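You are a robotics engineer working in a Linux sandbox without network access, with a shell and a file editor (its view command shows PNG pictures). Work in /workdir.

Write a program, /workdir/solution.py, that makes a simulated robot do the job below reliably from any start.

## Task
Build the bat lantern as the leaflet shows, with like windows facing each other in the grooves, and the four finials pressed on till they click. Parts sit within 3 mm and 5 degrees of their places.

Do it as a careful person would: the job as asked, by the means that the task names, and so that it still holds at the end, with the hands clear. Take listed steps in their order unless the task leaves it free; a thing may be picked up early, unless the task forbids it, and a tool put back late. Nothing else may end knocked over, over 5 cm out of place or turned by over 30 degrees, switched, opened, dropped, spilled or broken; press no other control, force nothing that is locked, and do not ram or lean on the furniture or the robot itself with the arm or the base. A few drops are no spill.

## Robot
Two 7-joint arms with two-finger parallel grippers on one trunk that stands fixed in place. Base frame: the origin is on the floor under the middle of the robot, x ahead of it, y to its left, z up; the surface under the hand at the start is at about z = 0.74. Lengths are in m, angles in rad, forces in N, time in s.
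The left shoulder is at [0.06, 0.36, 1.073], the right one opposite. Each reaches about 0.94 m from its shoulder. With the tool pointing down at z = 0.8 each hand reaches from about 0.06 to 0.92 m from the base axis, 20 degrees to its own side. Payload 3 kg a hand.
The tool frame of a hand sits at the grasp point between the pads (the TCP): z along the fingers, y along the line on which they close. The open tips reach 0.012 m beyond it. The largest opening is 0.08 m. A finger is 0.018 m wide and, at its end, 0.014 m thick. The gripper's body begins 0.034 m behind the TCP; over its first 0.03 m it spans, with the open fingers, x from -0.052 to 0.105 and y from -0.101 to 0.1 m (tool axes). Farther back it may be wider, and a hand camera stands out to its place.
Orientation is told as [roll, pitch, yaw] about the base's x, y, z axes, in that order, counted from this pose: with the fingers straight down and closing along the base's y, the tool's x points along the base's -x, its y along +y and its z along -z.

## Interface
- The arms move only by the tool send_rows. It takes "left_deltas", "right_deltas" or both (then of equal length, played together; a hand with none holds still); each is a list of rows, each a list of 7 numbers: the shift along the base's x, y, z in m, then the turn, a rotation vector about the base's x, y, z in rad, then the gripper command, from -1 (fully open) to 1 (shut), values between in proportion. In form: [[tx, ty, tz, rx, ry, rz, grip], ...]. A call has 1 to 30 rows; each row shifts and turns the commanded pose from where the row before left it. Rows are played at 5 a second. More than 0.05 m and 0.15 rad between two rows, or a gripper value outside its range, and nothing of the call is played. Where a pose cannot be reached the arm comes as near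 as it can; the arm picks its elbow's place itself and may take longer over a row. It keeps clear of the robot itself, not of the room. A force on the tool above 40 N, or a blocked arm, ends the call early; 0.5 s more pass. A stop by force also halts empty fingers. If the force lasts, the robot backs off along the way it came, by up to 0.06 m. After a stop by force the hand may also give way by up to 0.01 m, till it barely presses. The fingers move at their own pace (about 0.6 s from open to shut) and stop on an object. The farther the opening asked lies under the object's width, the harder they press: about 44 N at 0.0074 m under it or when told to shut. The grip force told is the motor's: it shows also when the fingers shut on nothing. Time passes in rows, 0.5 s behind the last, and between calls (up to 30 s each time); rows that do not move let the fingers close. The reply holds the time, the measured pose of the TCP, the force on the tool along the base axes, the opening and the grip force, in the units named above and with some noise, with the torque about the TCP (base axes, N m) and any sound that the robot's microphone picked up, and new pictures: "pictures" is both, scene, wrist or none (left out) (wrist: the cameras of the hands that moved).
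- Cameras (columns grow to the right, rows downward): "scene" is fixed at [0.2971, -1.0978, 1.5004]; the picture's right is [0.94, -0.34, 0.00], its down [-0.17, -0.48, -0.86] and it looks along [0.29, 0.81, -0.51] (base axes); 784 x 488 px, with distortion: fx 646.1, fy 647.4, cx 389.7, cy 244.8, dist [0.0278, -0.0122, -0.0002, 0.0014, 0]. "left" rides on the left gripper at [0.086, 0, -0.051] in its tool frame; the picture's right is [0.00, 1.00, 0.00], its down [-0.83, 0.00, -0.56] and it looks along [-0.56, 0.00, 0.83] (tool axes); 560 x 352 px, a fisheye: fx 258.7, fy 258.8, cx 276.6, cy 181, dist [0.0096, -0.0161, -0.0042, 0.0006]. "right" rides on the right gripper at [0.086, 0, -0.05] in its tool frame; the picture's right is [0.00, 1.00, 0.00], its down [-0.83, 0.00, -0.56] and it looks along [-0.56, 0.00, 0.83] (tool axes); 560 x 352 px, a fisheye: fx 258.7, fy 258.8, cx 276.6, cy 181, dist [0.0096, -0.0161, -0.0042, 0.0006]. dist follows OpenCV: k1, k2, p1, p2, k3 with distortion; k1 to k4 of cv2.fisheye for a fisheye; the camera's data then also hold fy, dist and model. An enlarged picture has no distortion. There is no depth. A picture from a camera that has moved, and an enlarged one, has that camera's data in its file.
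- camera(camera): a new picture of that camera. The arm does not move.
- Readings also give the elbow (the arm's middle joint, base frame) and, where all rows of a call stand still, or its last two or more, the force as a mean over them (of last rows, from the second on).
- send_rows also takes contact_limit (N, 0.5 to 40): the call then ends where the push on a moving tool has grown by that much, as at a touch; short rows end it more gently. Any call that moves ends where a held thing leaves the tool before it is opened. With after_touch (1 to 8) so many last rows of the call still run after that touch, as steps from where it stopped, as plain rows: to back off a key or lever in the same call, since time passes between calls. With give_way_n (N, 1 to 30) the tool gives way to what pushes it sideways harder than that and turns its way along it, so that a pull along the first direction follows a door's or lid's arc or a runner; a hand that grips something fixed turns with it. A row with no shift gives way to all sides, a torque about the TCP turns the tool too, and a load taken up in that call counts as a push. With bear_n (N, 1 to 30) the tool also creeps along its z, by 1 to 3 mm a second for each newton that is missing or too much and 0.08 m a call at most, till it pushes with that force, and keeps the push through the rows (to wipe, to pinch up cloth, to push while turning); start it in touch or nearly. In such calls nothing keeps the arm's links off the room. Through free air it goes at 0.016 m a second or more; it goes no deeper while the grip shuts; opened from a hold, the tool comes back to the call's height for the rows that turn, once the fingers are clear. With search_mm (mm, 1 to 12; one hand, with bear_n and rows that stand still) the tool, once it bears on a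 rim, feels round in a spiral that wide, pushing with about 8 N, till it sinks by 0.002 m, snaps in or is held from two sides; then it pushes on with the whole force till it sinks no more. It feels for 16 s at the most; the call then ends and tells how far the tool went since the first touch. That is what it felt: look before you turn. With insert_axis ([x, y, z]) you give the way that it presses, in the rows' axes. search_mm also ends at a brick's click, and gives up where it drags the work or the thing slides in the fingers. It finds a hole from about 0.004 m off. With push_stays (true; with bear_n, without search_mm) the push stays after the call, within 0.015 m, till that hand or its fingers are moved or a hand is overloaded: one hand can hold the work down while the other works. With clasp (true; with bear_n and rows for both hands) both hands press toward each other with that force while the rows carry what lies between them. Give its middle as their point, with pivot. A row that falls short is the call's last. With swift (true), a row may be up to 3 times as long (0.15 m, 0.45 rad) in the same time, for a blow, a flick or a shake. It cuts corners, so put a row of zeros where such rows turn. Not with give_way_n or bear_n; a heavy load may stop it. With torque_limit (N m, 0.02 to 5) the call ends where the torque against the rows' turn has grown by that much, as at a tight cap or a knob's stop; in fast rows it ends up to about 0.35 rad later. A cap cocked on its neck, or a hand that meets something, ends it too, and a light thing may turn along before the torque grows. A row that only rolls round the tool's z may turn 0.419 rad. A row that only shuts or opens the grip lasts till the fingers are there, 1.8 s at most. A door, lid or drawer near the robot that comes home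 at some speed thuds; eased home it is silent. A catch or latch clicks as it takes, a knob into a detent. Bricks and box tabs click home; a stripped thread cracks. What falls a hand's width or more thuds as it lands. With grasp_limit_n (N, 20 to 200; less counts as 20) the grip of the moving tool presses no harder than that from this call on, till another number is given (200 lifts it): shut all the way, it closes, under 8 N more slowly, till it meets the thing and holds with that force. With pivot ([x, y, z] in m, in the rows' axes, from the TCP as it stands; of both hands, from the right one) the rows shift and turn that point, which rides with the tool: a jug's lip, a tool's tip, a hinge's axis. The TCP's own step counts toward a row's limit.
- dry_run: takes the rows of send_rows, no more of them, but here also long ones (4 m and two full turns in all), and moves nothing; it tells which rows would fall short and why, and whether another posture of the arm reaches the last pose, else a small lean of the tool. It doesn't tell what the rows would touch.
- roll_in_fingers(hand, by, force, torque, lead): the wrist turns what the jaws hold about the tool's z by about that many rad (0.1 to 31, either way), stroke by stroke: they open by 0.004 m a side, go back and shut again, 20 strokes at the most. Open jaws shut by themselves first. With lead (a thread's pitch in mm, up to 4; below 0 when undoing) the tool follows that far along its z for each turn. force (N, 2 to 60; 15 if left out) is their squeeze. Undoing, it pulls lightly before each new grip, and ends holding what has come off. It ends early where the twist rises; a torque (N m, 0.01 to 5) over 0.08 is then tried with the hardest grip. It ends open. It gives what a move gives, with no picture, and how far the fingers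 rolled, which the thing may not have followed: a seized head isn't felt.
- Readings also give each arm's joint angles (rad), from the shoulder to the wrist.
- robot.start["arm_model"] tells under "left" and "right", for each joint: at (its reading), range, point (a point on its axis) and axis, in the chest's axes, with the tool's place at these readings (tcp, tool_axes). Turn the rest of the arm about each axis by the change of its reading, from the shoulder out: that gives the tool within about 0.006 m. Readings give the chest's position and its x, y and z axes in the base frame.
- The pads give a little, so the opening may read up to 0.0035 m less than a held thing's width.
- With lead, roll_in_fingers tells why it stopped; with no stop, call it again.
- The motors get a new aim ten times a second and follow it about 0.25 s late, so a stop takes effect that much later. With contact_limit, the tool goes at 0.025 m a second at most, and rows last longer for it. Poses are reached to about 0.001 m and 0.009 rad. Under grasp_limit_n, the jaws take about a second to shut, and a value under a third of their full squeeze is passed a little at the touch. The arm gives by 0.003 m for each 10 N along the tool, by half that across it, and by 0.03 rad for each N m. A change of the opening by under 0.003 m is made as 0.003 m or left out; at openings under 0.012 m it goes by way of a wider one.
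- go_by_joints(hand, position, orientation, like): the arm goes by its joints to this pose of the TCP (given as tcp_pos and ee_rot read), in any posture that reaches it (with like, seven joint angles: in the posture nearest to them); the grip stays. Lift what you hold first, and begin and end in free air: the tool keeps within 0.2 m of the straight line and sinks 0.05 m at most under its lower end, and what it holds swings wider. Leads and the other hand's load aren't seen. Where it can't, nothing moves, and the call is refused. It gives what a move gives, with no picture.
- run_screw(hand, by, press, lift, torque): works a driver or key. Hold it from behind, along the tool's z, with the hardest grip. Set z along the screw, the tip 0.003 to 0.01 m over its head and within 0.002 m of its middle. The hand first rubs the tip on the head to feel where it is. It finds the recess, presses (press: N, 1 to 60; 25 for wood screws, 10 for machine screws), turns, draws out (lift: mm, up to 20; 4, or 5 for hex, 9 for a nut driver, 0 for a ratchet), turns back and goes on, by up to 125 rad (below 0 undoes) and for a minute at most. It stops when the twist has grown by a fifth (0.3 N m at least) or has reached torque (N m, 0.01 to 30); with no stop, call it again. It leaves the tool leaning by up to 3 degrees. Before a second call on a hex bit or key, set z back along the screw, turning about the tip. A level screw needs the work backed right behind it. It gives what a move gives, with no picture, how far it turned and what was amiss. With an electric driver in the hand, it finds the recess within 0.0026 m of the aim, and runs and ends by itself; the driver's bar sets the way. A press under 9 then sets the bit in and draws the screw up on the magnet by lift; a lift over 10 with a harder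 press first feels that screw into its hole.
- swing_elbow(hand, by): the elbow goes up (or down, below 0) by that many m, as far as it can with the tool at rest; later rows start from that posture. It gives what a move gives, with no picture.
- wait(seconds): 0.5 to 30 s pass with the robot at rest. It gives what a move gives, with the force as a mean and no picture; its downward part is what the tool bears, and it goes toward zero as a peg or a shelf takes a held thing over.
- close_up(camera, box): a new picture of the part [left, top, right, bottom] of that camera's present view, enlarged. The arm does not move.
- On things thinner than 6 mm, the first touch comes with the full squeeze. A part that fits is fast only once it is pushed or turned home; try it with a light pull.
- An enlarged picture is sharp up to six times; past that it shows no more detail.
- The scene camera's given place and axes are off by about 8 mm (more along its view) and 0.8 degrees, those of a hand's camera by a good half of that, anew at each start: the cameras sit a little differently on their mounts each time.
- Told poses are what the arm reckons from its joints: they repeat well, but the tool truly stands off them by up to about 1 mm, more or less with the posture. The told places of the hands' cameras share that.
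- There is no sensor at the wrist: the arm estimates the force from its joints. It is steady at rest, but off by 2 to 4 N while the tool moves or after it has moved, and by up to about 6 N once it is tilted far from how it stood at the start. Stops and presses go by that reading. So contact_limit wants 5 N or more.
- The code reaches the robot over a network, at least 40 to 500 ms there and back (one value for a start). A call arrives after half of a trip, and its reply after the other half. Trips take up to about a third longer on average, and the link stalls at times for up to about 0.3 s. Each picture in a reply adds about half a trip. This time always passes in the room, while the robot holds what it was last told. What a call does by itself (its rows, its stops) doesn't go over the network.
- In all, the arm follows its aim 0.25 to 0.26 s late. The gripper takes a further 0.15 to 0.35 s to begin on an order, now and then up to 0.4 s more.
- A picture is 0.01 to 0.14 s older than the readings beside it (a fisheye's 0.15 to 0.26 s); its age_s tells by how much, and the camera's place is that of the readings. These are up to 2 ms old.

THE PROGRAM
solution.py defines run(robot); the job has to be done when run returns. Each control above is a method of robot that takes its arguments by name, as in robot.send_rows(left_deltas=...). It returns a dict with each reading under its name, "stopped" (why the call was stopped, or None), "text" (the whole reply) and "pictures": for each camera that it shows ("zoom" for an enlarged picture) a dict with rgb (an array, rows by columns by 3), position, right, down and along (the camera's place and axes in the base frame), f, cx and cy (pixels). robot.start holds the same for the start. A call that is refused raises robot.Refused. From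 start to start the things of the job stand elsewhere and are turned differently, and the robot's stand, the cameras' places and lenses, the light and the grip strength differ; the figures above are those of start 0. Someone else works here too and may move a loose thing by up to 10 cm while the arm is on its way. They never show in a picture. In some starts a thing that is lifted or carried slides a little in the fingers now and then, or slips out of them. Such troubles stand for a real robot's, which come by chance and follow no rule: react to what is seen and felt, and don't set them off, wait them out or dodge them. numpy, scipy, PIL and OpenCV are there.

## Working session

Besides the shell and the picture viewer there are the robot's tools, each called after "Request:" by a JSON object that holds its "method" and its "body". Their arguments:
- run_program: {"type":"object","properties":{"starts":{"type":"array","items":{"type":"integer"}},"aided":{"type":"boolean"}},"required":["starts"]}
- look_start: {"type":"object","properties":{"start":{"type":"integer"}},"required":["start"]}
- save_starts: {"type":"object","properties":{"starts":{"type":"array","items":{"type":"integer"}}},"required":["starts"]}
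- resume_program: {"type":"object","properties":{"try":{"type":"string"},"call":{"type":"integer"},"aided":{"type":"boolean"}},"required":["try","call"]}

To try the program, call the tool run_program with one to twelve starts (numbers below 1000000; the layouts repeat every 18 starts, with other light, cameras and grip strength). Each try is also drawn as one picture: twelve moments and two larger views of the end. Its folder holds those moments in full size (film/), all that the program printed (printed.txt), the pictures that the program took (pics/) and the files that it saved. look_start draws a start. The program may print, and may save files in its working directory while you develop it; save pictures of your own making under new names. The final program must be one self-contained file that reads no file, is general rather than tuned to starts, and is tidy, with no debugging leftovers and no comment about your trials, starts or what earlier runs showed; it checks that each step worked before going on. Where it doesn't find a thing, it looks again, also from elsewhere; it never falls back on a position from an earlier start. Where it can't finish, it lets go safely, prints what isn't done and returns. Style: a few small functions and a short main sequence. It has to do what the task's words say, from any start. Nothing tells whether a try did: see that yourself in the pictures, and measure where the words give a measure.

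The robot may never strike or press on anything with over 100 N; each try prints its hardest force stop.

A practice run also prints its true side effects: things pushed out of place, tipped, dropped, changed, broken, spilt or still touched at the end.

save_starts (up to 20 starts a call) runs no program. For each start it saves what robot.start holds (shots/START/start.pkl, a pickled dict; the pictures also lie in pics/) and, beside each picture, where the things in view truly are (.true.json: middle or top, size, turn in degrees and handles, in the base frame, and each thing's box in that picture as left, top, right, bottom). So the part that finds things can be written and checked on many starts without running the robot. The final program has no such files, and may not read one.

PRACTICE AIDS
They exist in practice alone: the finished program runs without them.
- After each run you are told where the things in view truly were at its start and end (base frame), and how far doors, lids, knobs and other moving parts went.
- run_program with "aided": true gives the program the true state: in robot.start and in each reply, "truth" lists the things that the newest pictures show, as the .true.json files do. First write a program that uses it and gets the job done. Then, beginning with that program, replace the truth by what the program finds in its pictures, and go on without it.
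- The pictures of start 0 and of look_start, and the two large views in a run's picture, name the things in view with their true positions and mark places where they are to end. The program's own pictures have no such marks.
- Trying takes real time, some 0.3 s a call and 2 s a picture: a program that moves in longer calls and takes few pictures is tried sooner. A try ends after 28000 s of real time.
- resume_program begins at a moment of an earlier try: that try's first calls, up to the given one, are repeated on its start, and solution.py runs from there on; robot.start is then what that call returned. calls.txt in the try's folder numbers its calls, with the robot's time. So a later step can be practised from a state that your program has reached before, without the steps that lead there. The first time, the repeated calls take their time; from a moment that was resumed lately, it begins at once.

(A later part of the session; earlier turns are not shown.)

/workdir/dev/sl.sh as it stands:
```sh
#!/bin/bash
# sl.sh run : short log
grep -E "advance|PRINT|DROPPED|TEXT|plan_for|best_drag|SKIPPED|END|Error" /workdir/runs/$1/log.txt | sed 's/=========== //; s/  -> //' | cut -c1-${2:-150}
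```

View /workdir/pics/m.png

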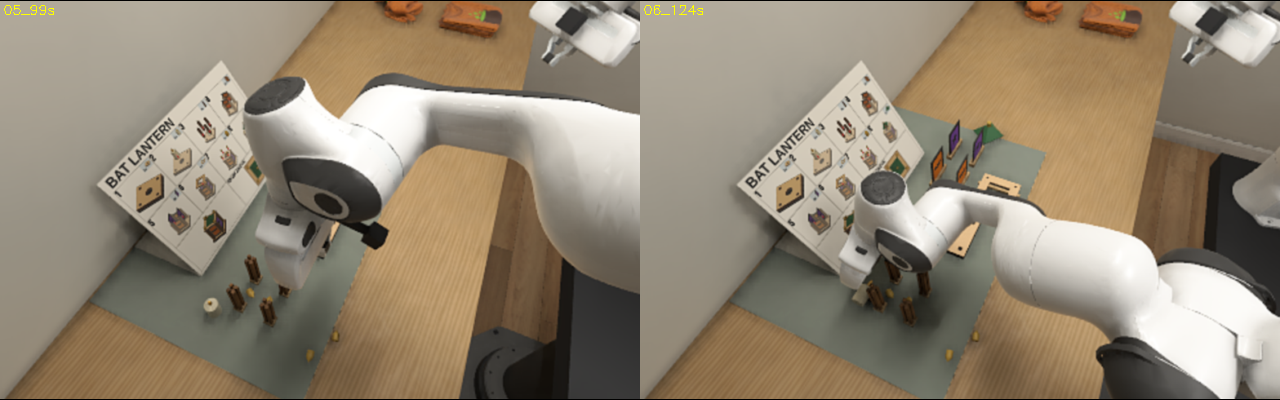

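```bash
cd /workdir; dev/sl.sh 015_start12 130 | grep -v "advance SEATED"
```

```text
   0.0 advance base #0 try 1 call 0
 102.0 advance finial #11 try 1 call 58
 102.0 plan_for finial w15 left 38/0>0/0 aside cost 22.4 goal [464.0, 105.0, 748.0]
 136.3 advance candle #1 try 1 call 75
 136.3 plan_for candle w30 left -3/0>-28/0 seat cost 2.0 goal [671.0, -12.0, 757.0]
 158.7 DROPPED candle [670.7, -12.7, 814.3] rpy[0.2, -0.3, -28.8] frac 0.90
 158.7 PRINT the candle was let fall
 163.4 advance candle #1 try 2 call 88
 177.6 advance post #2 try 1 call 101
 177.6 plan_for post w18 left 0/0>1/0 seat cost 2.4 goal [711.0, -52.0, 753.0]
 201.4 DROPPED post [711.3, -52.1, 816.9] rpy[0.2, 0.0, 1.1] frac 0.90
 201.4 PRINT the post was let fall
 205.1 advance post #2 try 2 call 113
 218.6 advance post #3 try 1 call 126
 218.6 plan_for post w18 left 0/0>-88/0 seat cost 2.5 goal [710.0, 28.0, 753.0]
 268.2       TEXT ['the left tool went since the first touch: [0.0025, 0.0008, -0.0018]']
 273.8 advance post #4 try 1 call 146
 273.8 plan_for post w18 left 0/0>0/0 seat cost 2.1 goal [632.0, -53.0, 754.0]
 298.6 DROPPED post [633.9, -45.7, 806.7] rpy[0.2, 0.1, 0.0] frac 0.92
 298.6 PRINT the post was let fall
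 302.4 advance post #4 try 2 call 158
 317.2 advance off 11.0
 317.2 advance post #4 try 3 call 171
 317.2 plan_for post w18 right 0/0>0/0 seat cost 2.0 goal [632.0, -53.0, 754.0]
 351.7       TEXT ['the right tool went since the first touch: [0.0008, 0.0002, -0.008]']
 356.9 advance post #5 try 1 call 191
 356.9 plan_for post w18 left 0/0>0/0 seat cost 2.3 goal [632.0, 24.0, 753.0]
 396.2       TEXT ['the left tool went since the first touch: [-0.0001, -0.0003, -0.0077]']
 401.7 advance bat window #6 try 1 call 212
 401.7 plan_for bat window w3 right 90/0>90/0 seat cost 2.5 goal [710.0, -13.0, 763.0]
 433.9 DROPPED bat window [711.6, -76.0, 886.3] rpy[-0.3, 0.1, 89.9] frac 0.75
 433.9 PRINT the bat window was let fall
 436.5 advance bat window #6 try 2 call 227
 455.4 advance bat window #6 try 3 call 240
 455.4 plan_for NONE bat window
 455.4 PRINT there is no way to get at the bat window
 464.1 advance bat window #6 try 4 call 242
 479.9 advance bat window #6 try 5 call 255
 479.9 plan_for NONE bat window
 479.9 PRINT there is no way to get at the bat window
 488.8 advance bat window #6 try 6 call 257
 504.4 advance bat window #6 try 7 call 270
 504.4 plan_for NONE bat window
 504.4 PRINT there is no way to get at the bat window
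 513.2 advance bat window #7 try 1 call 272
 513.2 plan_for bat window w3 right 90/0>90/0 seat cost 2.5 goal [631.0, -14.0, 763.0]
 535.7       TEXT ['heard: thud']
 535.7 DROPPED bat window [693.9, -76.2, 887.3] rpy[0.1, -0.3, 91.1] frac 0.72
 535.7 PRINT the bat window was let fall
 538.2 advance bat window #7 try 2 call 285
 588.4 advance bat window #7 try 3 call 302
 588.4 plan_for bat window w69 right 46/-24>-179/59 seat cost 17.5 goal [631.0, -14.0, 763.0]
 614.6 PRINT the bat window is not between the fingers
 621.4 advance bat window #7 try 4 call 313
 637.4 advance bat window #7 try 5 call 326
 637.4 plan_for NONE bat window
 637.4 best_drag right [641.0, -105.1, 781.6] rpy[-180.0, 15.0, -90.0] pull [-154.5, -41.4, 0.0]
 664.1 advance bat window #7 try 6 call 333
 960.9 advance bat window #7 try 7 call 396
 960.9 plan_for bat window w69 left 12/-29>-179/59 seat cost 13.3 goal [631.0, -14.0, 763.0]
1019.5 advance bat window #6 try 8 call 418
1052.3 advance bat window #6 try 9 call 434
1052.3 plan_for bat window w69 left -129/45>0/45 aside cost 39.3 goal [429.0, 185.0, 742.0]
1092.4 advance bat window #6 try 10 call 452
1092.4 plan_for bat window w69 left 0/45>0/-45 seat cost 11.3 goal [712.0, -13.0, 763.0]
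1143.3 advance star window #8 try 1 call 475
1143.3 plan_for star window w3 right 90/0>0/0 seat cost 2.3 goal [673.0, 26.0, 763.0]
1204.8 advance star window #9 try 1 call 497
1204.8 plan_for star window w3 right 90/0>0/0 seat cost 2.4 goal [673.0, -55.0, 763.0]
1263.0 advance top frame #10 try 1 call 519
1263.0 plan_for top frame w23 right 90/0>90/0 seat cost 2.0 goal [672.0, -15.0, 858.0]
1275.9 PRINT the top frame has moved
1281.8 advance top frame #10 try 2 call 524
1281.8 plan_for top frame w23 right -2/0>0/0 seat cost 3.6 goal [672.0, -15.0, 858.0]
1289.7 PRINT the top frame is not where it was seen
1295.6 advance top frame #10 try 3 call 529
1318.3 advance top frame #10 try 4 call 547
1318.3 plan_for top frame w23 right -2/0>0/0 seat cost 2.7 goal [672.0, -15.0, 858.0]
1357.7 advance finial #11 try 2 call 565
1357.7 plan_for finial w15 left 0/45>-90/-30 aside cost 13.2 goal [475.0, 148.0, 743.0]
1398.4 advance finial #11 try 3 call 583
1398.4 plan_for finial w15 right 32/0>30/0 seat cost 4.4 goal [713.0, -55.0, 861.0]
1442.5       TEXT ['heard: snap']
1446.4 advance finial #12 try 1 call 604
1446.4 plan_for finial w15 left -141/-28>0/44 aside cost 13.7 goal [478.0, 105.0, 743.0]
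1460.6 PRINT the finial has moved
1466.5 advance finial #12 try 2 call 610
1466.5 plan_for finial w15 left -141/-29>0/44 aside cost 16.8 goal [478.0, 105.0, 743.0]
1497.6 advance finial #12 try 3 call 627
1497.6 plan_for finial w15 left -27/0>-59/0 seat cost 4.1 goal [712.0, 25.0, 861.0]
1537.0       TEXT ['heard: snap']
1541.4 advance finial #13 try 1 call 646
1541.4 plan_for finial w23 left -13/2>120/0 aside cost 25.8 goal [466.0, -15.0, 748.0]
1563.0 PRINT the finial is not between the fingers
1569.7 advance finial #13 try 2 call 658
1587.8 advance finial #13 try 3 call 673
1587.8 plan_for NONE finial
1587.8 PRINT there is no way to get at the finial
1593.1 advance finial #13 try 4 call 675
1608.9 advance finial #13 try 5 call 688
1608.9 plan_for NONE finial
1608.9 PRINT there is no way to get at the finial
1614.3 advance finial #13 try 6 call 690
1630.2 advance finial #13 try 7 call 703
1630.2 plan_for NONE finial
1630.2 PRINT there is no way to get at the finial
1635.4 advance finial #14 try 1 call 705
1635.4 plan_for finial w15 right 44/-25>90/45 aside cost 13.1 goal [478.0, -92.0, 743.0]
1662.7       TEXT ['heard: thud']
1662.7 DROPPED finial [642.7, 267.8, 853.8] rpy[5.9, -85.5, 41.5] frac 0.18
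1662.7 PRINT the finial was let fall
1667.0 advance finial #14 try 2 call 720
1685.1 advance finial #14 try 3 call 735
1685.1 plan_for finial w23 left 99/10>-90/14 aside cost 26.2 goal [464.0, 145.0, 748.0]
1733.2 advance finial #14 try 4 call 756
1733.2 plan_for finial w15 left 3/44>-90/-29 aside cost 13.0 goal [475.0, 148.0, 743.0]
1767.6 advance finial #14 try 5 call 773
1767.6 plan_for finial w15 right 28/0>30/0 seat cost 4.0 goal [632.0, 26.0, 860.0]
1811.3 SKIPPED in-grip press
1814.7 advance off 2.0
1814.7 advance finial #14 try 6 call 794
1835.5       TEXT ['heard: snap']
1837.6 advance finial #13 try 8 call 801
1854.6 advance finial #13 try 9 call 814
1854.6 plan_for NONE finial
1854.6 PRINT there is no way to get at the finial
1860.0 advance finial #13 try 10 call 816
1876.9 advance finial #13 try 11 call 829
1876.9 plan_for NONE finial
1876.9 PRINT there is no way to get at the finial
1882.1 advance finial #13 try 12 call 831
1900.7 advance finial #13 try 13 call 844
1900.7 plan_for NONE finial
1900.7 PRINT there is no way to get at the finial
1906.0 advance finial #13 try 14 call 846
1930.7 PRINT Not done: finial, roof
1930.7 END real 1500 s cpu 544
```

```bash
cd /workdir; sed -n '/finial #12 try 1/,/finial #12 try 2/p;/finial #13 try 1 /,/finial #13 try 4/p' runs/015_start12/log.txt | grep -v LANTERN | cut -c1-230; sed -n '/post #3 try 1/,/post #4 try 1/p' runs/015_start12/log.txt | cut -c1-230
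```

```text
1446.4 advance =========== finial #12 try 1 call 604
1446.4   -> plan_for finial w15 left -141/-28>0/44 aside cost 13.7 goal [478.0, 105.0, 743.0]
1460.6    nof#211 FINIAL sh 0.85 (0.86/167) moved [4.38, -3.12, -1.63] [0.25, 2.6, -0.9] at [724.0, 62.4, 752.5] rpy[-81.4, 87.9, -41.3] TRUTH d[-0.6, 0.5, -0.4] yaw -50.0 tilt 90
1460.6 PRINT the finial has moved
1466.5 advance =========== finial #12 try 2 call 610
1541.4 advance =========== finial #13 try 1 call 646
1541.4   -> plan_for finial w23 left -13/2>120/0 aside cost 25.8 goal [466.0, -15.0, 748.0]
1549.4    nof#224 FINIAL sh 0.85 (0.84/162) moved [3.8, -4.7, -0.71] [-0.52, 1.48, -2.08] at [808.4, 98.4, 753.5] rpy[-58.0, 86.1, 165.9] TRUTH d[-1.5, -0.3, 0.9] yaw -44.0 tilt 90
1560.4       play l {'contact_limit': 7} err [-0.92, 1.25, 1.04] [0.16, -0.34, -0.03] z 761.6 F [0.1, 1.0, 1.7] w 0.0332 
1563.0 PRINT the finial is not between the fingers
1569.7 advance =========== finial #13 try 2 call 658
1569.7 search ['finial']
1573.2       play l {} err [2.35, -0.17, 0.18] [0.11, 0.09, 0.09] z 957.0 F [-1.0, 1.5, 0.0] w 0.0 
1573.2    rest1#226 FINIAL sh 0.15 (0.16/165 -) moved [0.0, 0.0, 0.0] [0.0, 0.0, 0.0] at [818.8, 88.4, 768.5] rpy[-78.0, 84.5, 141.4] TRUTH d[-34.7, -0.5, 15.7] yaw 20.0 tilt 90
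1573.2    rest13#228 FINIAL sh 0.72 (0.73/235 -) moved [0.0, 0.0, 0.0] [0.0, 0.0, 0.0] at [840.0, 91.9, 754.4] rpy[4.3, 88.6, -65.8] TRUTH d[-1.2, -0.4, 1.6] yaw 20.0 tilt 90
1587.8    nof#229 FINIAL sh 0.67 (0.70/215 0.65/183) moved [0.3, 0.5, -0.62] [1.9, -2.72, 0.38] at [840.4, 92.4, 753.6] rpy[81.1, 86.6, 11.3] TRUTH d[-0.8, 0.1, 0.7] yaw 20.0 tilt 90
1587.8 advance =========== finial #13 try 3 call 673
1587.8   -> plan_for NONE finial
1587.8 PRINT there is no way to get at the finial
1593.1 advance =========== finial #13 try 4 call 675
 218.6 advance =========== post #3 try 1 call 126
 218.6   -> plan_for post w18 left 0/0>-88/0 seat cost 2.5 goal [710.0, 28.0, 753.0]
 227.9    nof#38 POST sh 0.93 (0.93/470) moved [3.98, -0.19, -0.05] [0.09, 0.05, -0.64] at [733.4, 153.5, 746.7] rpy[0.1, 0.1, 0.2] TRUTH d[-1.5, 0.4, 0.7] yaw -90.0 tilt 0
 235.4       play l {'contact_limit': 7} err [0.82, 1.0, 0.08] [-0.11, 0.23, -0.2] z 839.3 F [-0.4, -0.7, -1.2] w 0.0281 
 239.7   -> pick w 0.0178
 243.7    nof#39 LANTERN sh 0.88 (0.87/764) moved [-0.89, 1.1, -0.62] [0.06, 0.0, -0.97] at [669.7, -11.2, 746.1] rpy[0.1, 0.0, 0.1] TRUTH d[-1.3, 0.8, 0.1] yaw -90.0 tilt 0
 243.7    nof#40 LANTERN sh 0.79 (0.80/1528) moved [0.14, 0.12, 0.79] [-0.05, -0.03, 0.45] at [669.9, -11.1, 746.9] rpy[0.0, -0.0, 0.6] TRUTH d[-1.1, 0.9, 0.9] yaw -90.0 tilt 0
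 243.7    nof#41 POST sh 0.83 (0.78/486 0.87/594) moved [-1.29, 0.23, 0.36] [-1.1, 0.63, -1.53] at [709.8, 28.6, 789.1] rpy[-0.4, -1.3, -90.1] TRUTH d[-0.9, 1.8, 1.1] yaw -178.0 tilt 1
 243.7   -> aim goal [709.6, 28.8, 752.6] rpy[0.0, 0.0, -89.9] hold [1.1, -1.3, 92.2] rpy[179.4, 1.1, -178.5]
 250.2       play l {'contact_limit': 7} err [0.1, 0.1, 15.97] [0.17, 0.0, 0.0] z 854.3 F [-0.5, 1.6, 1.5] w 0.0178 stopped in row 7 touchan
 268.2       TEXT ['the left tool went since the first touch: [0.0025, 0.0008, -0.0018]']
 268.2       play l {'bear_n': 10, 'insert_axis': [0, 0, -1], 'search_mm': 3} err  z 843.9 F [-6.7, 3.2, 9.6] w 0.0178 
 270.4       play l {'contact_limit': 7} err [0.2, -0.3, 5.58] [-0.06, -0.12, 1.03] z 843.9 F [-2.1, 1.0, 0.5] w 0.0178 stopped in row 7 touchan
 270.4   -> push_in True off [2.03, -0.51, -0.87] [-0.18, 0.67, -0.34]
 273.8    nof#42 LANTERN sh 0.78 (0.78/1100) moved [2.57, -1.74, 0.58] [0.06, 0.18, -0.06] at [672.3, -13.0, 747.3] rpy[0.1, 0.2, 0.1] TRUTH d[-0.7, 2.0, 1.3] yaw -90.0 tilt 0
 273.8    nof#43 LANTERN sh 0.73 (0.73/1516) moved [-0.88, -0.59, -0.01] [-0.05, -0.04, 0.43] at [671.4, -13.6, 747.3] rpy[0.0, 0.1, 0.5] TRUTH d[-1.6, 1.4, 1.3] yaw -90.0 tilt 0
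 273.8    nof#44 POST sh 0.88 (0.92/470 0.84/615) moved [1.69, -1.91, 1.88] [-0.43, 0.08, 0.95] at [711.3, 26.9, 754.5] rpy[-0.4, 0.1, 1.1] TRUTH d[-1.6, 1.4, 1.5] yaw -179.0 tilt 0
 273.8   -> advance SEATED
 273.8 advance =========== post #4 try 1 call 146
```

```bash
cd /workdir; for s in 10 11 14; do echo "--- $s"; dev/sl.sh 015_start$s 130 | grep -v "advance SEATED" | grep -v "advance .* try" | uniq -f1 -c | cut -c5- | awk '!/NONE/' | head -44; done
```

```text
--- 10
  1  100.8 plan_for finial w23 right 164/-2>30/0 aside cost 24.9 goal [458.0, 9.0, 746.0]
  1  145.9 PRINT the finial did not stay where it was put
  1  152.0 plan_for candle w30 right 25/0>29/0 seat cost 2.7 goal [659.0, -30.0, 755.0]
  1  185.6 plan_for post w18 left 0/0>0/0 seat cost 2.4 goal [699.0, -70.0, 752.0]
  1  225.3 plan_for post w18 left 0/0>-89/0 seat cost 2.5 goal [699.0, 10.0, 752.0]
  1  245.7 DROPPED post [719.0, 108.8, 784.5] rpy[-0.3, 0.4, -18.5] frac 0.32
  1  245.7 PRINT the post was let fall
  1  262.9 plan_for post w18 left -18/0>-89/0 seat cost 2.5 goal [699.0, 10.0, 752.0]
  1  296.7 plan_for post w18 left 0/0>0/0 seat cost 2.1 goal [619.0, -70.0, 753.0]
  1  321.5 DROPPED post [633.5, 59.0, 824.8] rpy[-0.4, 0.2, 0.3] frac 0.55
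  1  321.5 PRINT the post was let fall
  1  337.7 plan_for post w18 right 0/0>0/0 seat cost 2.1 goal [619.0, -70.0, 753.0]
  1  377.0       TEXT ['the right tool went since the first touch: [0.0006, 0.0004, -0.0077]']
  1  382.0 plan_for post w18 left 0/0>0/0 seat cost 2.3 goal [619.0, 10.0, 752.0]
  1  410.5 DROPPED post [694.9, 149.2, 784.4] rpy[0.3, 0.1, -0.1] frac 0.35
  1  410.5 PRINT the post was let fall
  1  427.8 plan_for post w18 left -90/0>0/0 seat cost 2.3 goal [619.0, 10.0, 752.0]
  1  461.6 plan_for bat window w3 right 89/0>90/0 seat cost 2.4 goal [700.0, -30.0, 762.0]
  1  491.4       TEXT ['heard: thud']
  1  491.4 DROPPED bat window [697.1, -177.4, 881.6] rpy[-0.9, -0.3, 89.8] frac 0.42
  1  491.4 PRINT the bat window was let fall
  1  513.6 best_drag left [693.7, -184.8, 776.5] rpy[180.0, -45.0, -0.0] pull [-80.0, 0.0, 0.0]
  1  591.9 best_drag right [704.1, -176.0, 772.9] rpy[180.0, 0.0, 150.0] pull [-34.6, -20.0, 0.0]
  1  630.4 plan_for bat window w69 left -2/-18>0/-15 aside cost 32.1 goal [424.0, -111.0, 740.0]
  1  671.3 PRINT the bat window did not stay where it was put
  1  677.1 plan_for bat window w3 right 89/0>90/0 seat cost 2.4 goal [620.0, -30.0, 762.0]
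  1  706.5 DROPPED bat window [695.6, -106.3, 885.3] rpy[1.4, 0.2, 90.0] frac 0.66
  1  706.5 PRINT the bat window was let fall
  1  726.6 plan_for bat window w69 right 91/1>0/0 aside cost 30.5 goal [514.0, -111.0, 740.0]
  1  761.9 PRINT the bat window did not stay where it was put
  1  780.7 plan_for bat window w69 left 0/-3>0/0 aside cost 23.7 goal [514.0, 9.0, 740.0]
  1  817.8 PRINT the bat window did not stay where it was put
  1  837.8 plan_for bat window w69 right 0/1>0/15 aside cost 23.9 goal [514.0, -111.0, 740.0]
  1  876.6 PRINT the bat window did not stay where it was put
  1  916.1 plan_for bat window w69 left -178/49>0/-45 seat cost 17.2 goal [700.0, -30.0, 762.0]
  7 1263.0 PRINT not found: bat window
  1 2923.1 PRINT Not done: bat window, star window, star window, top frame, finial, finial, finial, finial, roof
  1 2923.1 END real 2146 s cpu 902
--- 11
  1   87.8 plan_for finial w23 right 65/-14>-165/-14 aside cost 26.6 goal [526.0, -124.0, 747.0]
  1  103.9 PRINT the finial has moved
  1  109.1 plan_for finial w15 right 52/-15>180/-14 aside cost 25.3 goal [526.0, -124.0, 747.0]
  1  113.2 PRINT the finial has moved
  1  118.3 plan_for finial w23 right 63/-26>-135/-30 aside cost 30.2 goal [526.0, -124.0, 747.0]
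  1  149.3 DROPPED finial [527.0, -124.6, 780.7] rpy[58.1, -89.9, 122.1] frac 0.99
  1  149.3 PRINT the finial was let fall
  1  154.6 plan_for candle w30 right 37/0>26/0 seat cost 2.5 goal [731.0, -53.0, 756.0]
  1  176.0 DROPPED candle [673.5, 16.4, 785.2] rpy[0.2, -0.1, 32.8] frac 0.56
  1  176.0 PRINT the candle was let fall
  1  191.6 plan_for candle w30 right 26/0>26/0 seat cost 2.5 goal [731.0, -53.0, 756.0]
  1  219.4 plan_for post w18 left -3/-14>-3/-14 seat cost 3.4 goal [768.0, -95.0, 752.0]
  1  254.0 plan_for finial w23 left -79/-11>44/-14 aside cost 27.4 goal [539.0, 115.0, 747.0]
  1  262.4 PRINT the finial has moved
  1  268.0 plan_for post w18 left -3/-14>-2/-14 seat cost 3.6 goal [772.0, -15.0, 753.0]
  1  296.9 plan_for post w18 left -3/0>-2/0 seat cost 2.6 goal [689.0, -92.0, 753.0]
  1  325.5 plan_for post w18 left -3/0>-2/0 seat cost 2.9 goal [692.0, -11.0, 753.0]
  1  343.2 DROPPED post [700.1, 2.1, 787.0] rpy[0.3, 0.0, -2.8] frac 0.94
  1  343.2 PRINT the post was let fall
  1  359.9 plan_for post w18 left 87/45>-92/-45 seat cost 14.4 goal [692.0, -11.0, 753.0]
  1  399.3 plan_for bat window w3 right 86/0>87/0 seat cost 2.9 goal [772.0, -55.0, 763.0]
  1  444.9 plan_for bat window w3 right 86/0>87/0 seat cost 2.9 goal [691.0, -51.0, 762.0]
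  1  466.6 DROPPED bat window [715.6, -79.6, 885.3] rpy[0.1, 0.1, 87.5] frac 0.87
  1  466.6 PRINT the bat window was let fall
  1  513.1 PRINT there is no way to get at the bat window
  1  531.2 PRINT there is no way to get at the bat window
  1  549.5 PRINT there is no way to get at the bat window
  1  567.4 PRINT there is no way to get at the bat window
  1  584.9 PRINT there is no way to get at the bat window
  1  603.0 PRINT there is no way to get at the bat window
  1  626.6 PRINT Not done: bat window, star window, star window, top frame, finial, finial, finial, finial, roof
  1  626.6 END real 454 s cpu 129
--- 14
  1   98.6 plan_for finial w15 right 47/-14>180/-14 aside cost 23.1 goal [443.0, -128.0, 748.0]
  1  114.5 PRINT the finial is not where it was seen
  1  120.3 plan_for candle w30 left -29/0>-30/0 seat cost 1.8 goal [645.0, -8.0, 757.0]
  1  155.3 plan_for post w18 left 0/0>0/0 seat cost 2.2 goal [684.0, -48.0, 753.0]
  1  175.2 DROPPED post [651.0, 84.1, 826.7] rpy[-0.1, 0.3, 0.3] frac 0.43
  1  175.2 PRINT the post was let fall
  1  190.3 plan_for post w18 left -89/0>0/0 seat cost 2.4 goal [684.0, -48.0, 753.0]
  1  221.2 plan_for post w18 left 0/0>-90/0 seat cost 2.3 goal [684.0, 31.0, 753.0]
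  1  256.3 plan_for post w18 left 0/0>0/0 seat cost 1.9 goal [604.0, -47.0, 753.0]
  1  278.7 DROPPED post [624.2, 133.4, 805.7] rpy[-0.0, 0.5, 0.3] frac 0.40
  1  278.7 PRINT the post was let fall
  1  294.4 plan_for post w18 left -90/0>0/0 seat cost 2.0 goal [604.0, -47.0, 753.0]
  1  329.0 plan_for post w18 left 0/0>0/0 seat cost 2.1 goal [604.0, 32.0, 753.0]
  1  350.5 DROPPED post [676.7, 166.1, 787.5] rpy[0.2, 0.2, -0.3] frac 0.37
  1  350.5 PRINT the post was let fall
  1  366.5 plan_for post w18 left -90/0>0/0 seat cost 2.1 goal [604.0, 32.0, 753.0]
  1  402.2 plan_for bat window w3 right 89/0>90/0 seat cost 2.4 goal [684.0, -8.0, 763.0]
  1  430.3       TEXT ['heard: thud']
  1  430.3 DROPPED bat window [685.3, -100.2, 886.9] rpy[-0.9, 0.0, 90.0] frac 0.65
  1  430.3 PRINT the bat window was let fall
  1  502.8 PRINT there is no way to get at the bat window
  1  525.8 plan_for bat window w3 right 89/0>90/0 seat cost 2.4 goal [604.0, -8.0, 763.0]
  1  548.5       TEXT ['heard: thud']
  1  548.5 DROPPED bat window [751.2, -156.5, 887.3] rpy[0.3, 0.2, 89.3] frac 0.37
  1  548.5 PRINT the bat window was let fall
  1  570.1 best_drag right [672.9, -154.9, 776.4] rpy[180.0, 0.0, -60.0] pull [-10.4, 38.6, 0.0]
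  1  606.1 best_drag right [672.9, -124.6, 779.6] rpy[-180.0, 15.0, -120.0] pull [-10.4, -38.6, 0.0]
  1  640.1 best_drag right [697.8, -170.4, 774.0] rpy[180.0, 0.0, 120.0] pull [-10.4, 38.6, 0.0]
  1  755.7 best_drag right [657.5, -132.7, 774.4] rpy[-180.0, 0.0, -120.0] pull [-40.0, 0.0, 0.0]
  1  787.3 PRINT there is no way to get at the bat window
  1  808.9 PRINT there is no way to get at the bat window
  1 1000.1 PRINT there is no way to get at the bat window
  1 1062.1 PRINT Not done: bat window, bat window, star window, star window, top frame, finial, finial, finial, finial, roof
  1 1062.1 END real 887 s cpu 330
```

```bash
cd /workdir; sed -n '/search .*finial.*finial/,/candle #1 try 1/p' runs/015_start11/log.txt | grep -v LANTERN | cut -c1-210 | head -40; sed -n '/ 254.0 advance/,/ 268.0/p' runs/015_start11/log.txt | cut -c1-210; echo; sed -n '/search .*finial.*finial/,/candle #1 try 1/p' runs/015_start14/log.txt | grep -v LANTERN | cut -c1-210 | head -20;
```

```text
  71.4 search ['finial', 'finial', 'finial', 'finial']
  76.1    rest13#21 FINIAL sh 0.86 (0.90/182 0.84/146) moved [0.0, 0.0, 0.0] [0.0, 0.0, 0.0] at [779.9, 34.0, 752.3] rpy[-66.0, 85.4, 165.8] TRUTH d[1.1, -0.7, -0.4] yaw -34.0 tilt 90
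  76.1    rest13#23 FINIAL sh 0.89 (0.87/182 0.90/172) moved [0.0, 0.0, 0.0] [0.0, 0.0, 0.0] at [844.9, -7.8, 752.3] rpy[65.3, 86.2, -96.5] TRUTH d[1.4, -1.2, -0.4] yaw -69.0 tilt 90
  87.8    rest13#25 FINIAL sh 0.82 (0.92/168 0.64/108) moved [0.0, 0.0, 0.0] [0.0, 0.0, 0.0] at [830.2, 294.4, 754.8] rpy[-84.7, 85.7, -177.2] TRUTH d[-1.2, -1.6, 1.9] yaw 1.0 tilt 90
  87.8    rest13#27 FINIAL sh 0.79 (0.81/249 0.78/240) moved [0.0, 0.0, 0.0] [0.0, 0.0, 0.0] at [671.5, 226.1, 754.2] rpy[51.6, 87.9, 81.0] TRUTH d[0.1, -0.5, 1.4] yaw -63.0 tilt 90
  87.8   -> advance SEATED
  87.8 advance =========== finial #11 try 1 call 60
  87.8   -> plan_for finial w23 right 65/-14>-165/-14 aside cost 26.6 goal [526.0, -124.0, 747.0]
 103.9    nof#28 FINIAL sh 0.85 (0.85/182) moved [-1.45, 1.36, 0.2] [1.89, 1.06, 2.02] at [778.0, 34.8, 753.2] rpy[-80.8, 83.7, 153.1] TRUTH d[-0.5, -0.1, 0.4] yaw -34.0 tilt 90
 103.9 PRINT the finial has moved
 109.1 advance =========== finial #11 try 2 call 66
 109.1   -> plan_for finial w15 right 52/-15>180/-14 aside cost 25.3 goal [526.0, -124.0, 747.0]
 113.2    nof#29 FINIAL sh 0.89 (0.88/182) moved [-0.5, -0.27, 0.19] [1.11, 1.53, -0.26] at [777.6, 34.8, 753.2] rpy[-82.9, 81.9, 150.8] TRUTH d[-1.0, -0.1, 0.4] yaw -34.0 tilt 90
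 113.2 PRINT the finial has moved
 118.3 advance =========== finial #12 try 1 call 71
 118.3   -> plan_for finial w23 right 63/-26>-135/-30 aside cost 30.2 goal [526.0, -124.0, 747.0]
 128.7    nof#30 FINIAL sh 0.76 (0.77/171) moved [-1.21, 1.87, -0.54] [-0.73, -1.53, 0.07] at [843.1, -6.3, 752.5] rpy[85.5, 85.4, -76.3] TRUTH d[-0.4, 0.2, -0.4] yaw -69.0 tilt 90
 135.2       play r {'contact_limit': 7} err [0.14, -0.09, 0.22] [0.05, -0.26, -0.06] z 763.3 F [2.5, -0.5, 3.0] w 0.0321 
 138.7   -> pick w 0.0138
 149.3 DROPPED finial [527.0, -124.6, 780.7] rpy[58.1, -89.9, 122.1] frac 0.99
 149.3 PRINT the finial was let fall
 154.6 advance =========== candle #1 try 1 call 85
 254.0 advance =========== finial #11 try 3 call 147
 254.0   -> plan_for finial w23 left -79/-11>44/-14 aside cost 27.4 goal [539.0, 115.0, 747.0]
 262.4    nof#49 FINIAL sh 0.61 (0.61/250) moved [2.42, -1.34, -0.28] [-0.68, 0.74, 1.22] at [780.1, 33.6, 752.7] rpy[-76.5, 81.5, 158.3] TRUTH d[-0.2, -0.4, 0.1] yaw -36.0 tilt 90
 262.4 PRINT the finial has moved
 268.0 advance =========== post #3 try 1 call 152

  80.0 search ['finial', 'finial', 'finial', 'finial']
  85.9    rest13#19 FINIAL sh 0.88 (0.87/175 -) moved [0.0, 0.0, 0.0] [0.0, 0.0, 0.0] at [711.7, 99.2, 753.6] rpy[6.9, 88.1, -87.1] TRUTH d[1.9, 0.2, 0.9] yaw 1.0 tilt 90
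  85.9    rest13#21 FINIAL sh 0.86 (0.77/182 0.95/190) moved [0.0, 0.0, 0.0] [0.0, 0.0, 0.0] at [648.1, 106.3, 754.1] rpy[-78.8, 87.3, 149.3] TRUTH d[0.8, 0.2, 1.2] yaw -38.0 tilt 90
  98.6    rest13#23 FINIAL sh 0.92 (0.89/176 0.99/40) moved [0.0, 0.0, 0.0] [0.0, 0.0, 0.0] at [747.0, 186.6, 753.2] rpy[38.0, 84.9, -162.8] TRUTH d[0.7, -0.5, 1.0] yaw 60.0 tilt 90
  98.6    rest13#25 FINIAL sh 0.81 (0.88/175 0.60/59) moved [0.0, 0.0, 0.0] [0.0, 0.0, 0.0] at [716.9, 331.5, 752.1] rpy[-66.3, 85.4, 176.4] TRUTH d[0.9, -0.3, -0.5] yaw -23.0 tilt 90
  98.6   -> advance SEATED
  98.6 advance =========== finial #12 try 1 call 58
  98.6   -> plan_for finial w15 right 47/-14>180/-14 aside cost 23.1 goal [443.0, -128.0, 748.0]
 114.5    nof#26 FINIAL sh 0.16 (0.16/181) moved [0.28, 0.58, -0.39] [0.62, -0.61, 0.37] at [648.5, 107.2, 753.5] rpy[-97.8, 87.4, 130.7] TRUTH d[54.2, 17.9, 0.4] yaw 109.0 tilt 90
 114.5 PRINT the finial is not where it was seen
 120.3 advance =========== candle #1 try 1 call 64
```

```bash
cd /workdir; sed -n '/ 726.6 advance/,/ 1263.0/p' runs/015_start10/log.txt | grep -v LANTERN | cut -c1-235 | head -60
```

```text
 726.6 advance =========== bat window #7 try 3 call 379
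 726.6   -> plan_for bat window w69 right 91/1>0/0 aside cost 30.5 goal [514.0, -111.0, 740.0]
 733.9    nof#105 BAT sh 0.69 (0.77/665 0.50/326) moved [-0.2, 0.48, -0.8] [0.21, -2.11, 0.07] at [732.6, -99.8, 758.2] rpy[89.4, -1.0, 1.3] TRUTH d[-1.4, 0.2, -0.3] yaw -179.0 tilt 90
 743.0       play r {'contact_limit': 7} err [-0.29, 0.06, -0.24] [-0.07, 0.04, -0.24] z 764.9 F [-1.3, 0.9, 0.4] w 0.0785 
 747.5   -> pick w 0.0680
 752.7    nof#107 BAT sh 0.82 (0.84/638 0.80/570) moved [-1.55, 0.01, -0.92] [1.1, 0.93, 1.23] at [511.4, -111.1, 769.4] rpy[89.1, 1.1, -88.5] TRUTH d[-0.6, -0.3, -0.9] yaw 91.0 tilt 89
 757.5       play r {'contact_limit': 7} err [0.18, 0.19, 10.05] [-0.12, -0.38, -0.39] z 757.2 F [0.1, -0.1, 0.6] w 0.068 stopped in row 4 touchan
 761.9    nof#108 BAT sh 0.27 (0.28/665) moved [0.09, 2.63, 0.51] [1.8, 0.15, 1.06] at [513.8, -108.5, 741.0] rpy[89.9, 1.8, -88.9] TRUTH d[-0.2, 1.7, -6.9] yaw 90.0 tilt 95
 761.9 PRINT the bat window did not stay where it was put
 767.8 advance =========== bat window #7 try 4 call 400
 767.8 search ['bat window']
 770.9    rest1#110 BAT sh 0.74 (0.79/665 0.69/743) moved [0.0, 0.0, 0.0] [0.0, 0.0, 0.0] at [512.5, -111.7, 751.4] rpy[94.7, 0.3, -90.3] TRUTH d[-1.3, -0.4, -0.3] yaw 90.0 tilt 95
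 780.7    nof#111 BAT sh 0.69 (0.69/665 0.69/682) moved [-0.19, 0.46, -0.26] [-1.93, 1.36, 0.11] at [512.4, -111.2, 751.2] rpy[93.4, -1.7, -90.1] TRUTH d[-1.6, -0.2, 0.5] yaw 90.0 tilt 95
 780.7 advance =========== bat window #7 try 5 call 413
 780.7   -> plan_for bat window w69 left 0/-3>0/0 aside cost 23.7 goal [514.0, 9.0, 740.0]
 792.7    nof#113 BAT sh 0.77 (0.80/665 0.72/370) moved [0.71, 0.33, 0.7] [1.21, -1.66, -0.05] at [513.1, -110.9, 751.9] rpy[95.0, -0.5, -90.2] TRUTH d[-0.8, 0.3, -0.1] yaw 90.0 tilt 95
 801.0       play l {'contact_limit': 7} err [-0.37, -0.31, 1.76] [0.34, 0.06, 0.08] z 753.1 F [-0.4, 0.6, 0.2] w 0.078 stopped in row 9 touchan
 806.8   -> pick w 0.0681
 808.8    nof#115 BAT sh 0.77 (0.74/635 0.92/91) moved [0.1, -0.03, 0.75] [-0.15, 0.09, -0.01] at [513.8, 9.7, 771.3] rpy[89.9, -0.2, -89.9] TRUTH d[-1.2, -0.4, 0.4] yaw 90.0 tilt 90
 812.1       play l {} err [0.51, -0.76, 2.35] [0.14, -0.37, -0.06] z 759.5 F [-1.7, 0.2, 5.2] w 0.0683 
 813.5       play l {'contact_limit': 7} err [0.71, -0.56, 11.25] [0.08, -0.37, -0.06] z 757.4 F [-0.3, 0.0, 0.9] w 0.0683 stopped in row 3 touchan
 817.8    nof#116 BAT sh 0.35 (0.34/665) moved [-4.56, -3.37, -0.26] [-0.02, -1.19, -0.49] at [509.4, 5.5, 740.2] rpy[91.2, -0.0, -90.5] TRUTH d[3.4, -3.1, -13.7] yaw -91.0 tilt 76
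 817.8 PRINT the bat window did not stay where it was put
 823.6 advance =========== bat window #7 try 6 call 435
 823.6 search ['bat window']
 827.5    rest1#118 BAT sh 0.89 (0.90/665 0.88/743) moved [0.0, 0.0, 0.0] [0.0, 0.0, 0.0] at [511.9, 10.0, 768.1] rpy[103.2, -1.4, -89.9] TRUTH d[0.1, -0.3, -0.1] yaw 90.0 tilt 104
 837.8    nof#119 BAT sh 0.84 (0.85/665 0.82/682) moved [-0.32, -0.47, 0.75] [0.3, -0.69, -0.08] at [511.6, 9.5, 768.9] rpy[103.9, -1.1, -90.0] TRUTH d[-0.1, -0.7, 0.1] yaw 90.0 tilt 104
 837.8 advance =========== bat window #7 try 7 call 448
 837.8   -> plan_for bat window w69 right 0/1>0/15 aside cost 23.9 goal [514.0, -111.0, 740.0]
 850.3    nof#121 BAT sh 0.77 (0.79/665 0.73/494) moved [-0.09, 0.02, -1.06] [-0.22, -0.14, -0.15] at [511.5, 9.6, 767.8] rpy[104.0, -1.4, -90.1] TRUTH d[-0.1, -0.6, -1.1] yaw 90.0 tilt 104
 858.4       play r {'contact_limit': 7} err [1.12, -0.18, -0.07] [-0.02, -0.18, -0.24] z 753.1 F [-0.8, 0.8, 1.8] w 0.0788 stopped in row 10 toucha
 864.2   -> pick w 0.0683
 866.6    nof#123 BAT sh 0.67 (0.71/511 0.55/198) moved [0.61, -0.28, 0.94] [0.19, -0.7, -0.04] at [513.3, -111.6, 771.5] rpy[90.9, 0.4, -90.1] TRUTH d[-0.7, -0.5, -1.2] yaw 90.0 tilt 90
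 871.9       play r {'contact_limit': 7} err [0.66, -0.23, 5.84] [0.08, -0.17, -0.13] z 754.0 F [-1.3, 0.0, 2.6] w 0.0684 stopped in row 7 touchan
 876.6    nof#124 BAT sh 0.37 (0.37/665) moved [0.91, 2.08, -0.33] [2.45, 0.82, 1.39] at [514.7, -109.0, 740.2] rpy[89.2, 2.5, -88.6] TRUTH d[0.7, 0.9, -7.2] yaw 90.0 tilt 95
 876.6 PRINT the bat window did not stay where it was put
 882.3 advance =========== bat window #6 try 8 call 470
 882.3 search ['bat window']
 885.8    rest1#126 BAT sh 0.66 (0.63/665 0.68/743) moved [0.0, 0.0, 0.0] [0.0, 0.0, 0.0] at [423.3, -111.8, 744.0] rpy[-85.0, 0.4, -90.0] TRUTH d[-0.9, -0.8, -0.0] yaw 90.0 tilt 95
 895.9    nof#127 BAT sh 0.53 (0.68/665 0.40/682) moved [-0.75, 0.17, 1.87] [-1.29, 2.02, -0.12] at [422.6, -111.6, 745.9] rpy[-87.0, -0.8, -90.1] TRUTH d[-1.5, -0.7, 0.2] yaw 90.0 tilt 95
 895.9 advance =========== bat window #6 try 9 call 483
 895.9 search ['bat window']
 901.6    rest1#129 BAT sh 0.64 (0.68/665 0.61/743) moved [0.0, 0.0, 0.0] [0.0, 0.0, 0.0] at [422.8, -111.9, 744.9] rpy[-86.3, 0.1, -89.9] TRUTH d[-1.3, -0.8, -0.2] yaw 90.0 tilt 95
 901.6    rest18#131 BAT sh 0.80 (0.90/665 0.72/743) moved [0.0, 0.0, 0.0] [0.0, 0.0, 0.0] at [512.7, -111.8, 752.1] rpy[95.3, 0.4, -89.9] TRUTH d[-1.1, -0.8, -0.1] yaw 90.0 tilt 95
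 916.1    nof#132 BAT sh 0.70 (0.66/665 0.77/682) moved [-0.57, 0.38, 0.53] [-2.04, 1.0, 0.0] at [512.2, -111.4, 752.6] rpy[94.3, -1.7, -89.9] TRUTH d[-1.7, -0.6, 1.3] yaw 90.0 tilt 95
 916.1 advance =========== bat window #6 try 10 call 498
 916.1   -> plan_for bat window w69 left -178/49>0/-45 seat cost 17.2 goal [700.0, -30.0, 762.0]
 932.4    nof#134 BAT sh 0.82 (0.93/601 0.64/286) moved [1.28, 0.28, -0.33] [1.32, -0.56, 0.06] at [513.5, -111.2, 752.3] rpy[94.9, -0.3, -89.9] TRUTH d[-0.4, -0.3, 0.5] yaw 90.0 tilt 95
 942.0       play l {'contact_limit': 7} err [0.89, -0.59, 0.91] [0.34, 0.37, 0.09] z 754.8 F [-0.8, 0.5, 6.3] w 0.0788 
 946.5   -> pick w 0.0683
 957.6       play l {} err [1.44, -2.24, 0.17] [0.28, -0.03, 0.12] z 941.6 F [-1.1, 0.6, 1.6] w 0.0683 
 957.6    nof#137 BAT sh 0.94 (0.94/569 0.93/347) moved [-1.26, -0.64, -1.29] [-0.61, 0.17, 0.72] at [700.6, -32.5, 877.3] rpy[-0.1, -0.3, -88.8] TRUTH d[0.7, -0.2, -0.7] yaw -88.0 tilt 1
 957.6    nof#138 POST sh 0.91 (0.88/723 0.93/724) moved [-0.12, 0.15, 0.05] [0.16, 0.03, -0.43] at [699.6, -70.0, 752.5] rpy[0.1, 0.3, -0.3] TRUTH d[-0.0, -0.1, -0.5] yaw -90.0 tilt 0
 957.6    nof#139 POST sh 0.92 (0.94/723 0.90/486) moved [-0.16, -0.18, -0.15] [-0.24, 0.3, -0.05] at [699.4, 9.8, 752.5] rpy[-0.2, 0.5, 0.5] TRUTH d[-0.1, 0.0, -0.5] yaw -180.0 tilt 0
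 957.6   -> aim goal [700.3, -30.0, 762.0] rpy[0.0, 0.0, -90.0] hold [40.8, -0.7, 50.2] rpy[134.8, -0.1, -90.9]
 967.8       play l {'contact_limit': 7} err [0.15, -0.36, -0.3] [0.24, -0.16, -0.13] z 905.1 F [-2.0, -0.1, 1.5] w 0.0683 
 969.5       play l {'contact_limit': 10} err [0.05, -0.06, 0.3] [-0.04, 0.08, -0.07] z 889.7 F [-1.1, 0.5, 3.1] w 0.0683 
 971.8       play l {'contact_limit': 8} err [-0.55, -0.06, 0.1] [-0.04, 0.08, -0.07] z 884.5 F [-1.6, 0.4, 2.3] w 0.0683 
 971.8   -> slide_in True off [-0.64, -0.11, 58.09] [-0.04, 0.08, -0.07]
 975.0    nof#142 BAT sh 0.89 (0.93/439 0.84/374) moved [0.18, 0.2, -0.94] [0.1, -0.52, -0.55] at [700.4, -29.8, 761.1] rpy[-0.5, -0.1, 89.4] TRUTH d[0.0, 0.1, -0.9] yaw -91.0 tilt 0
```

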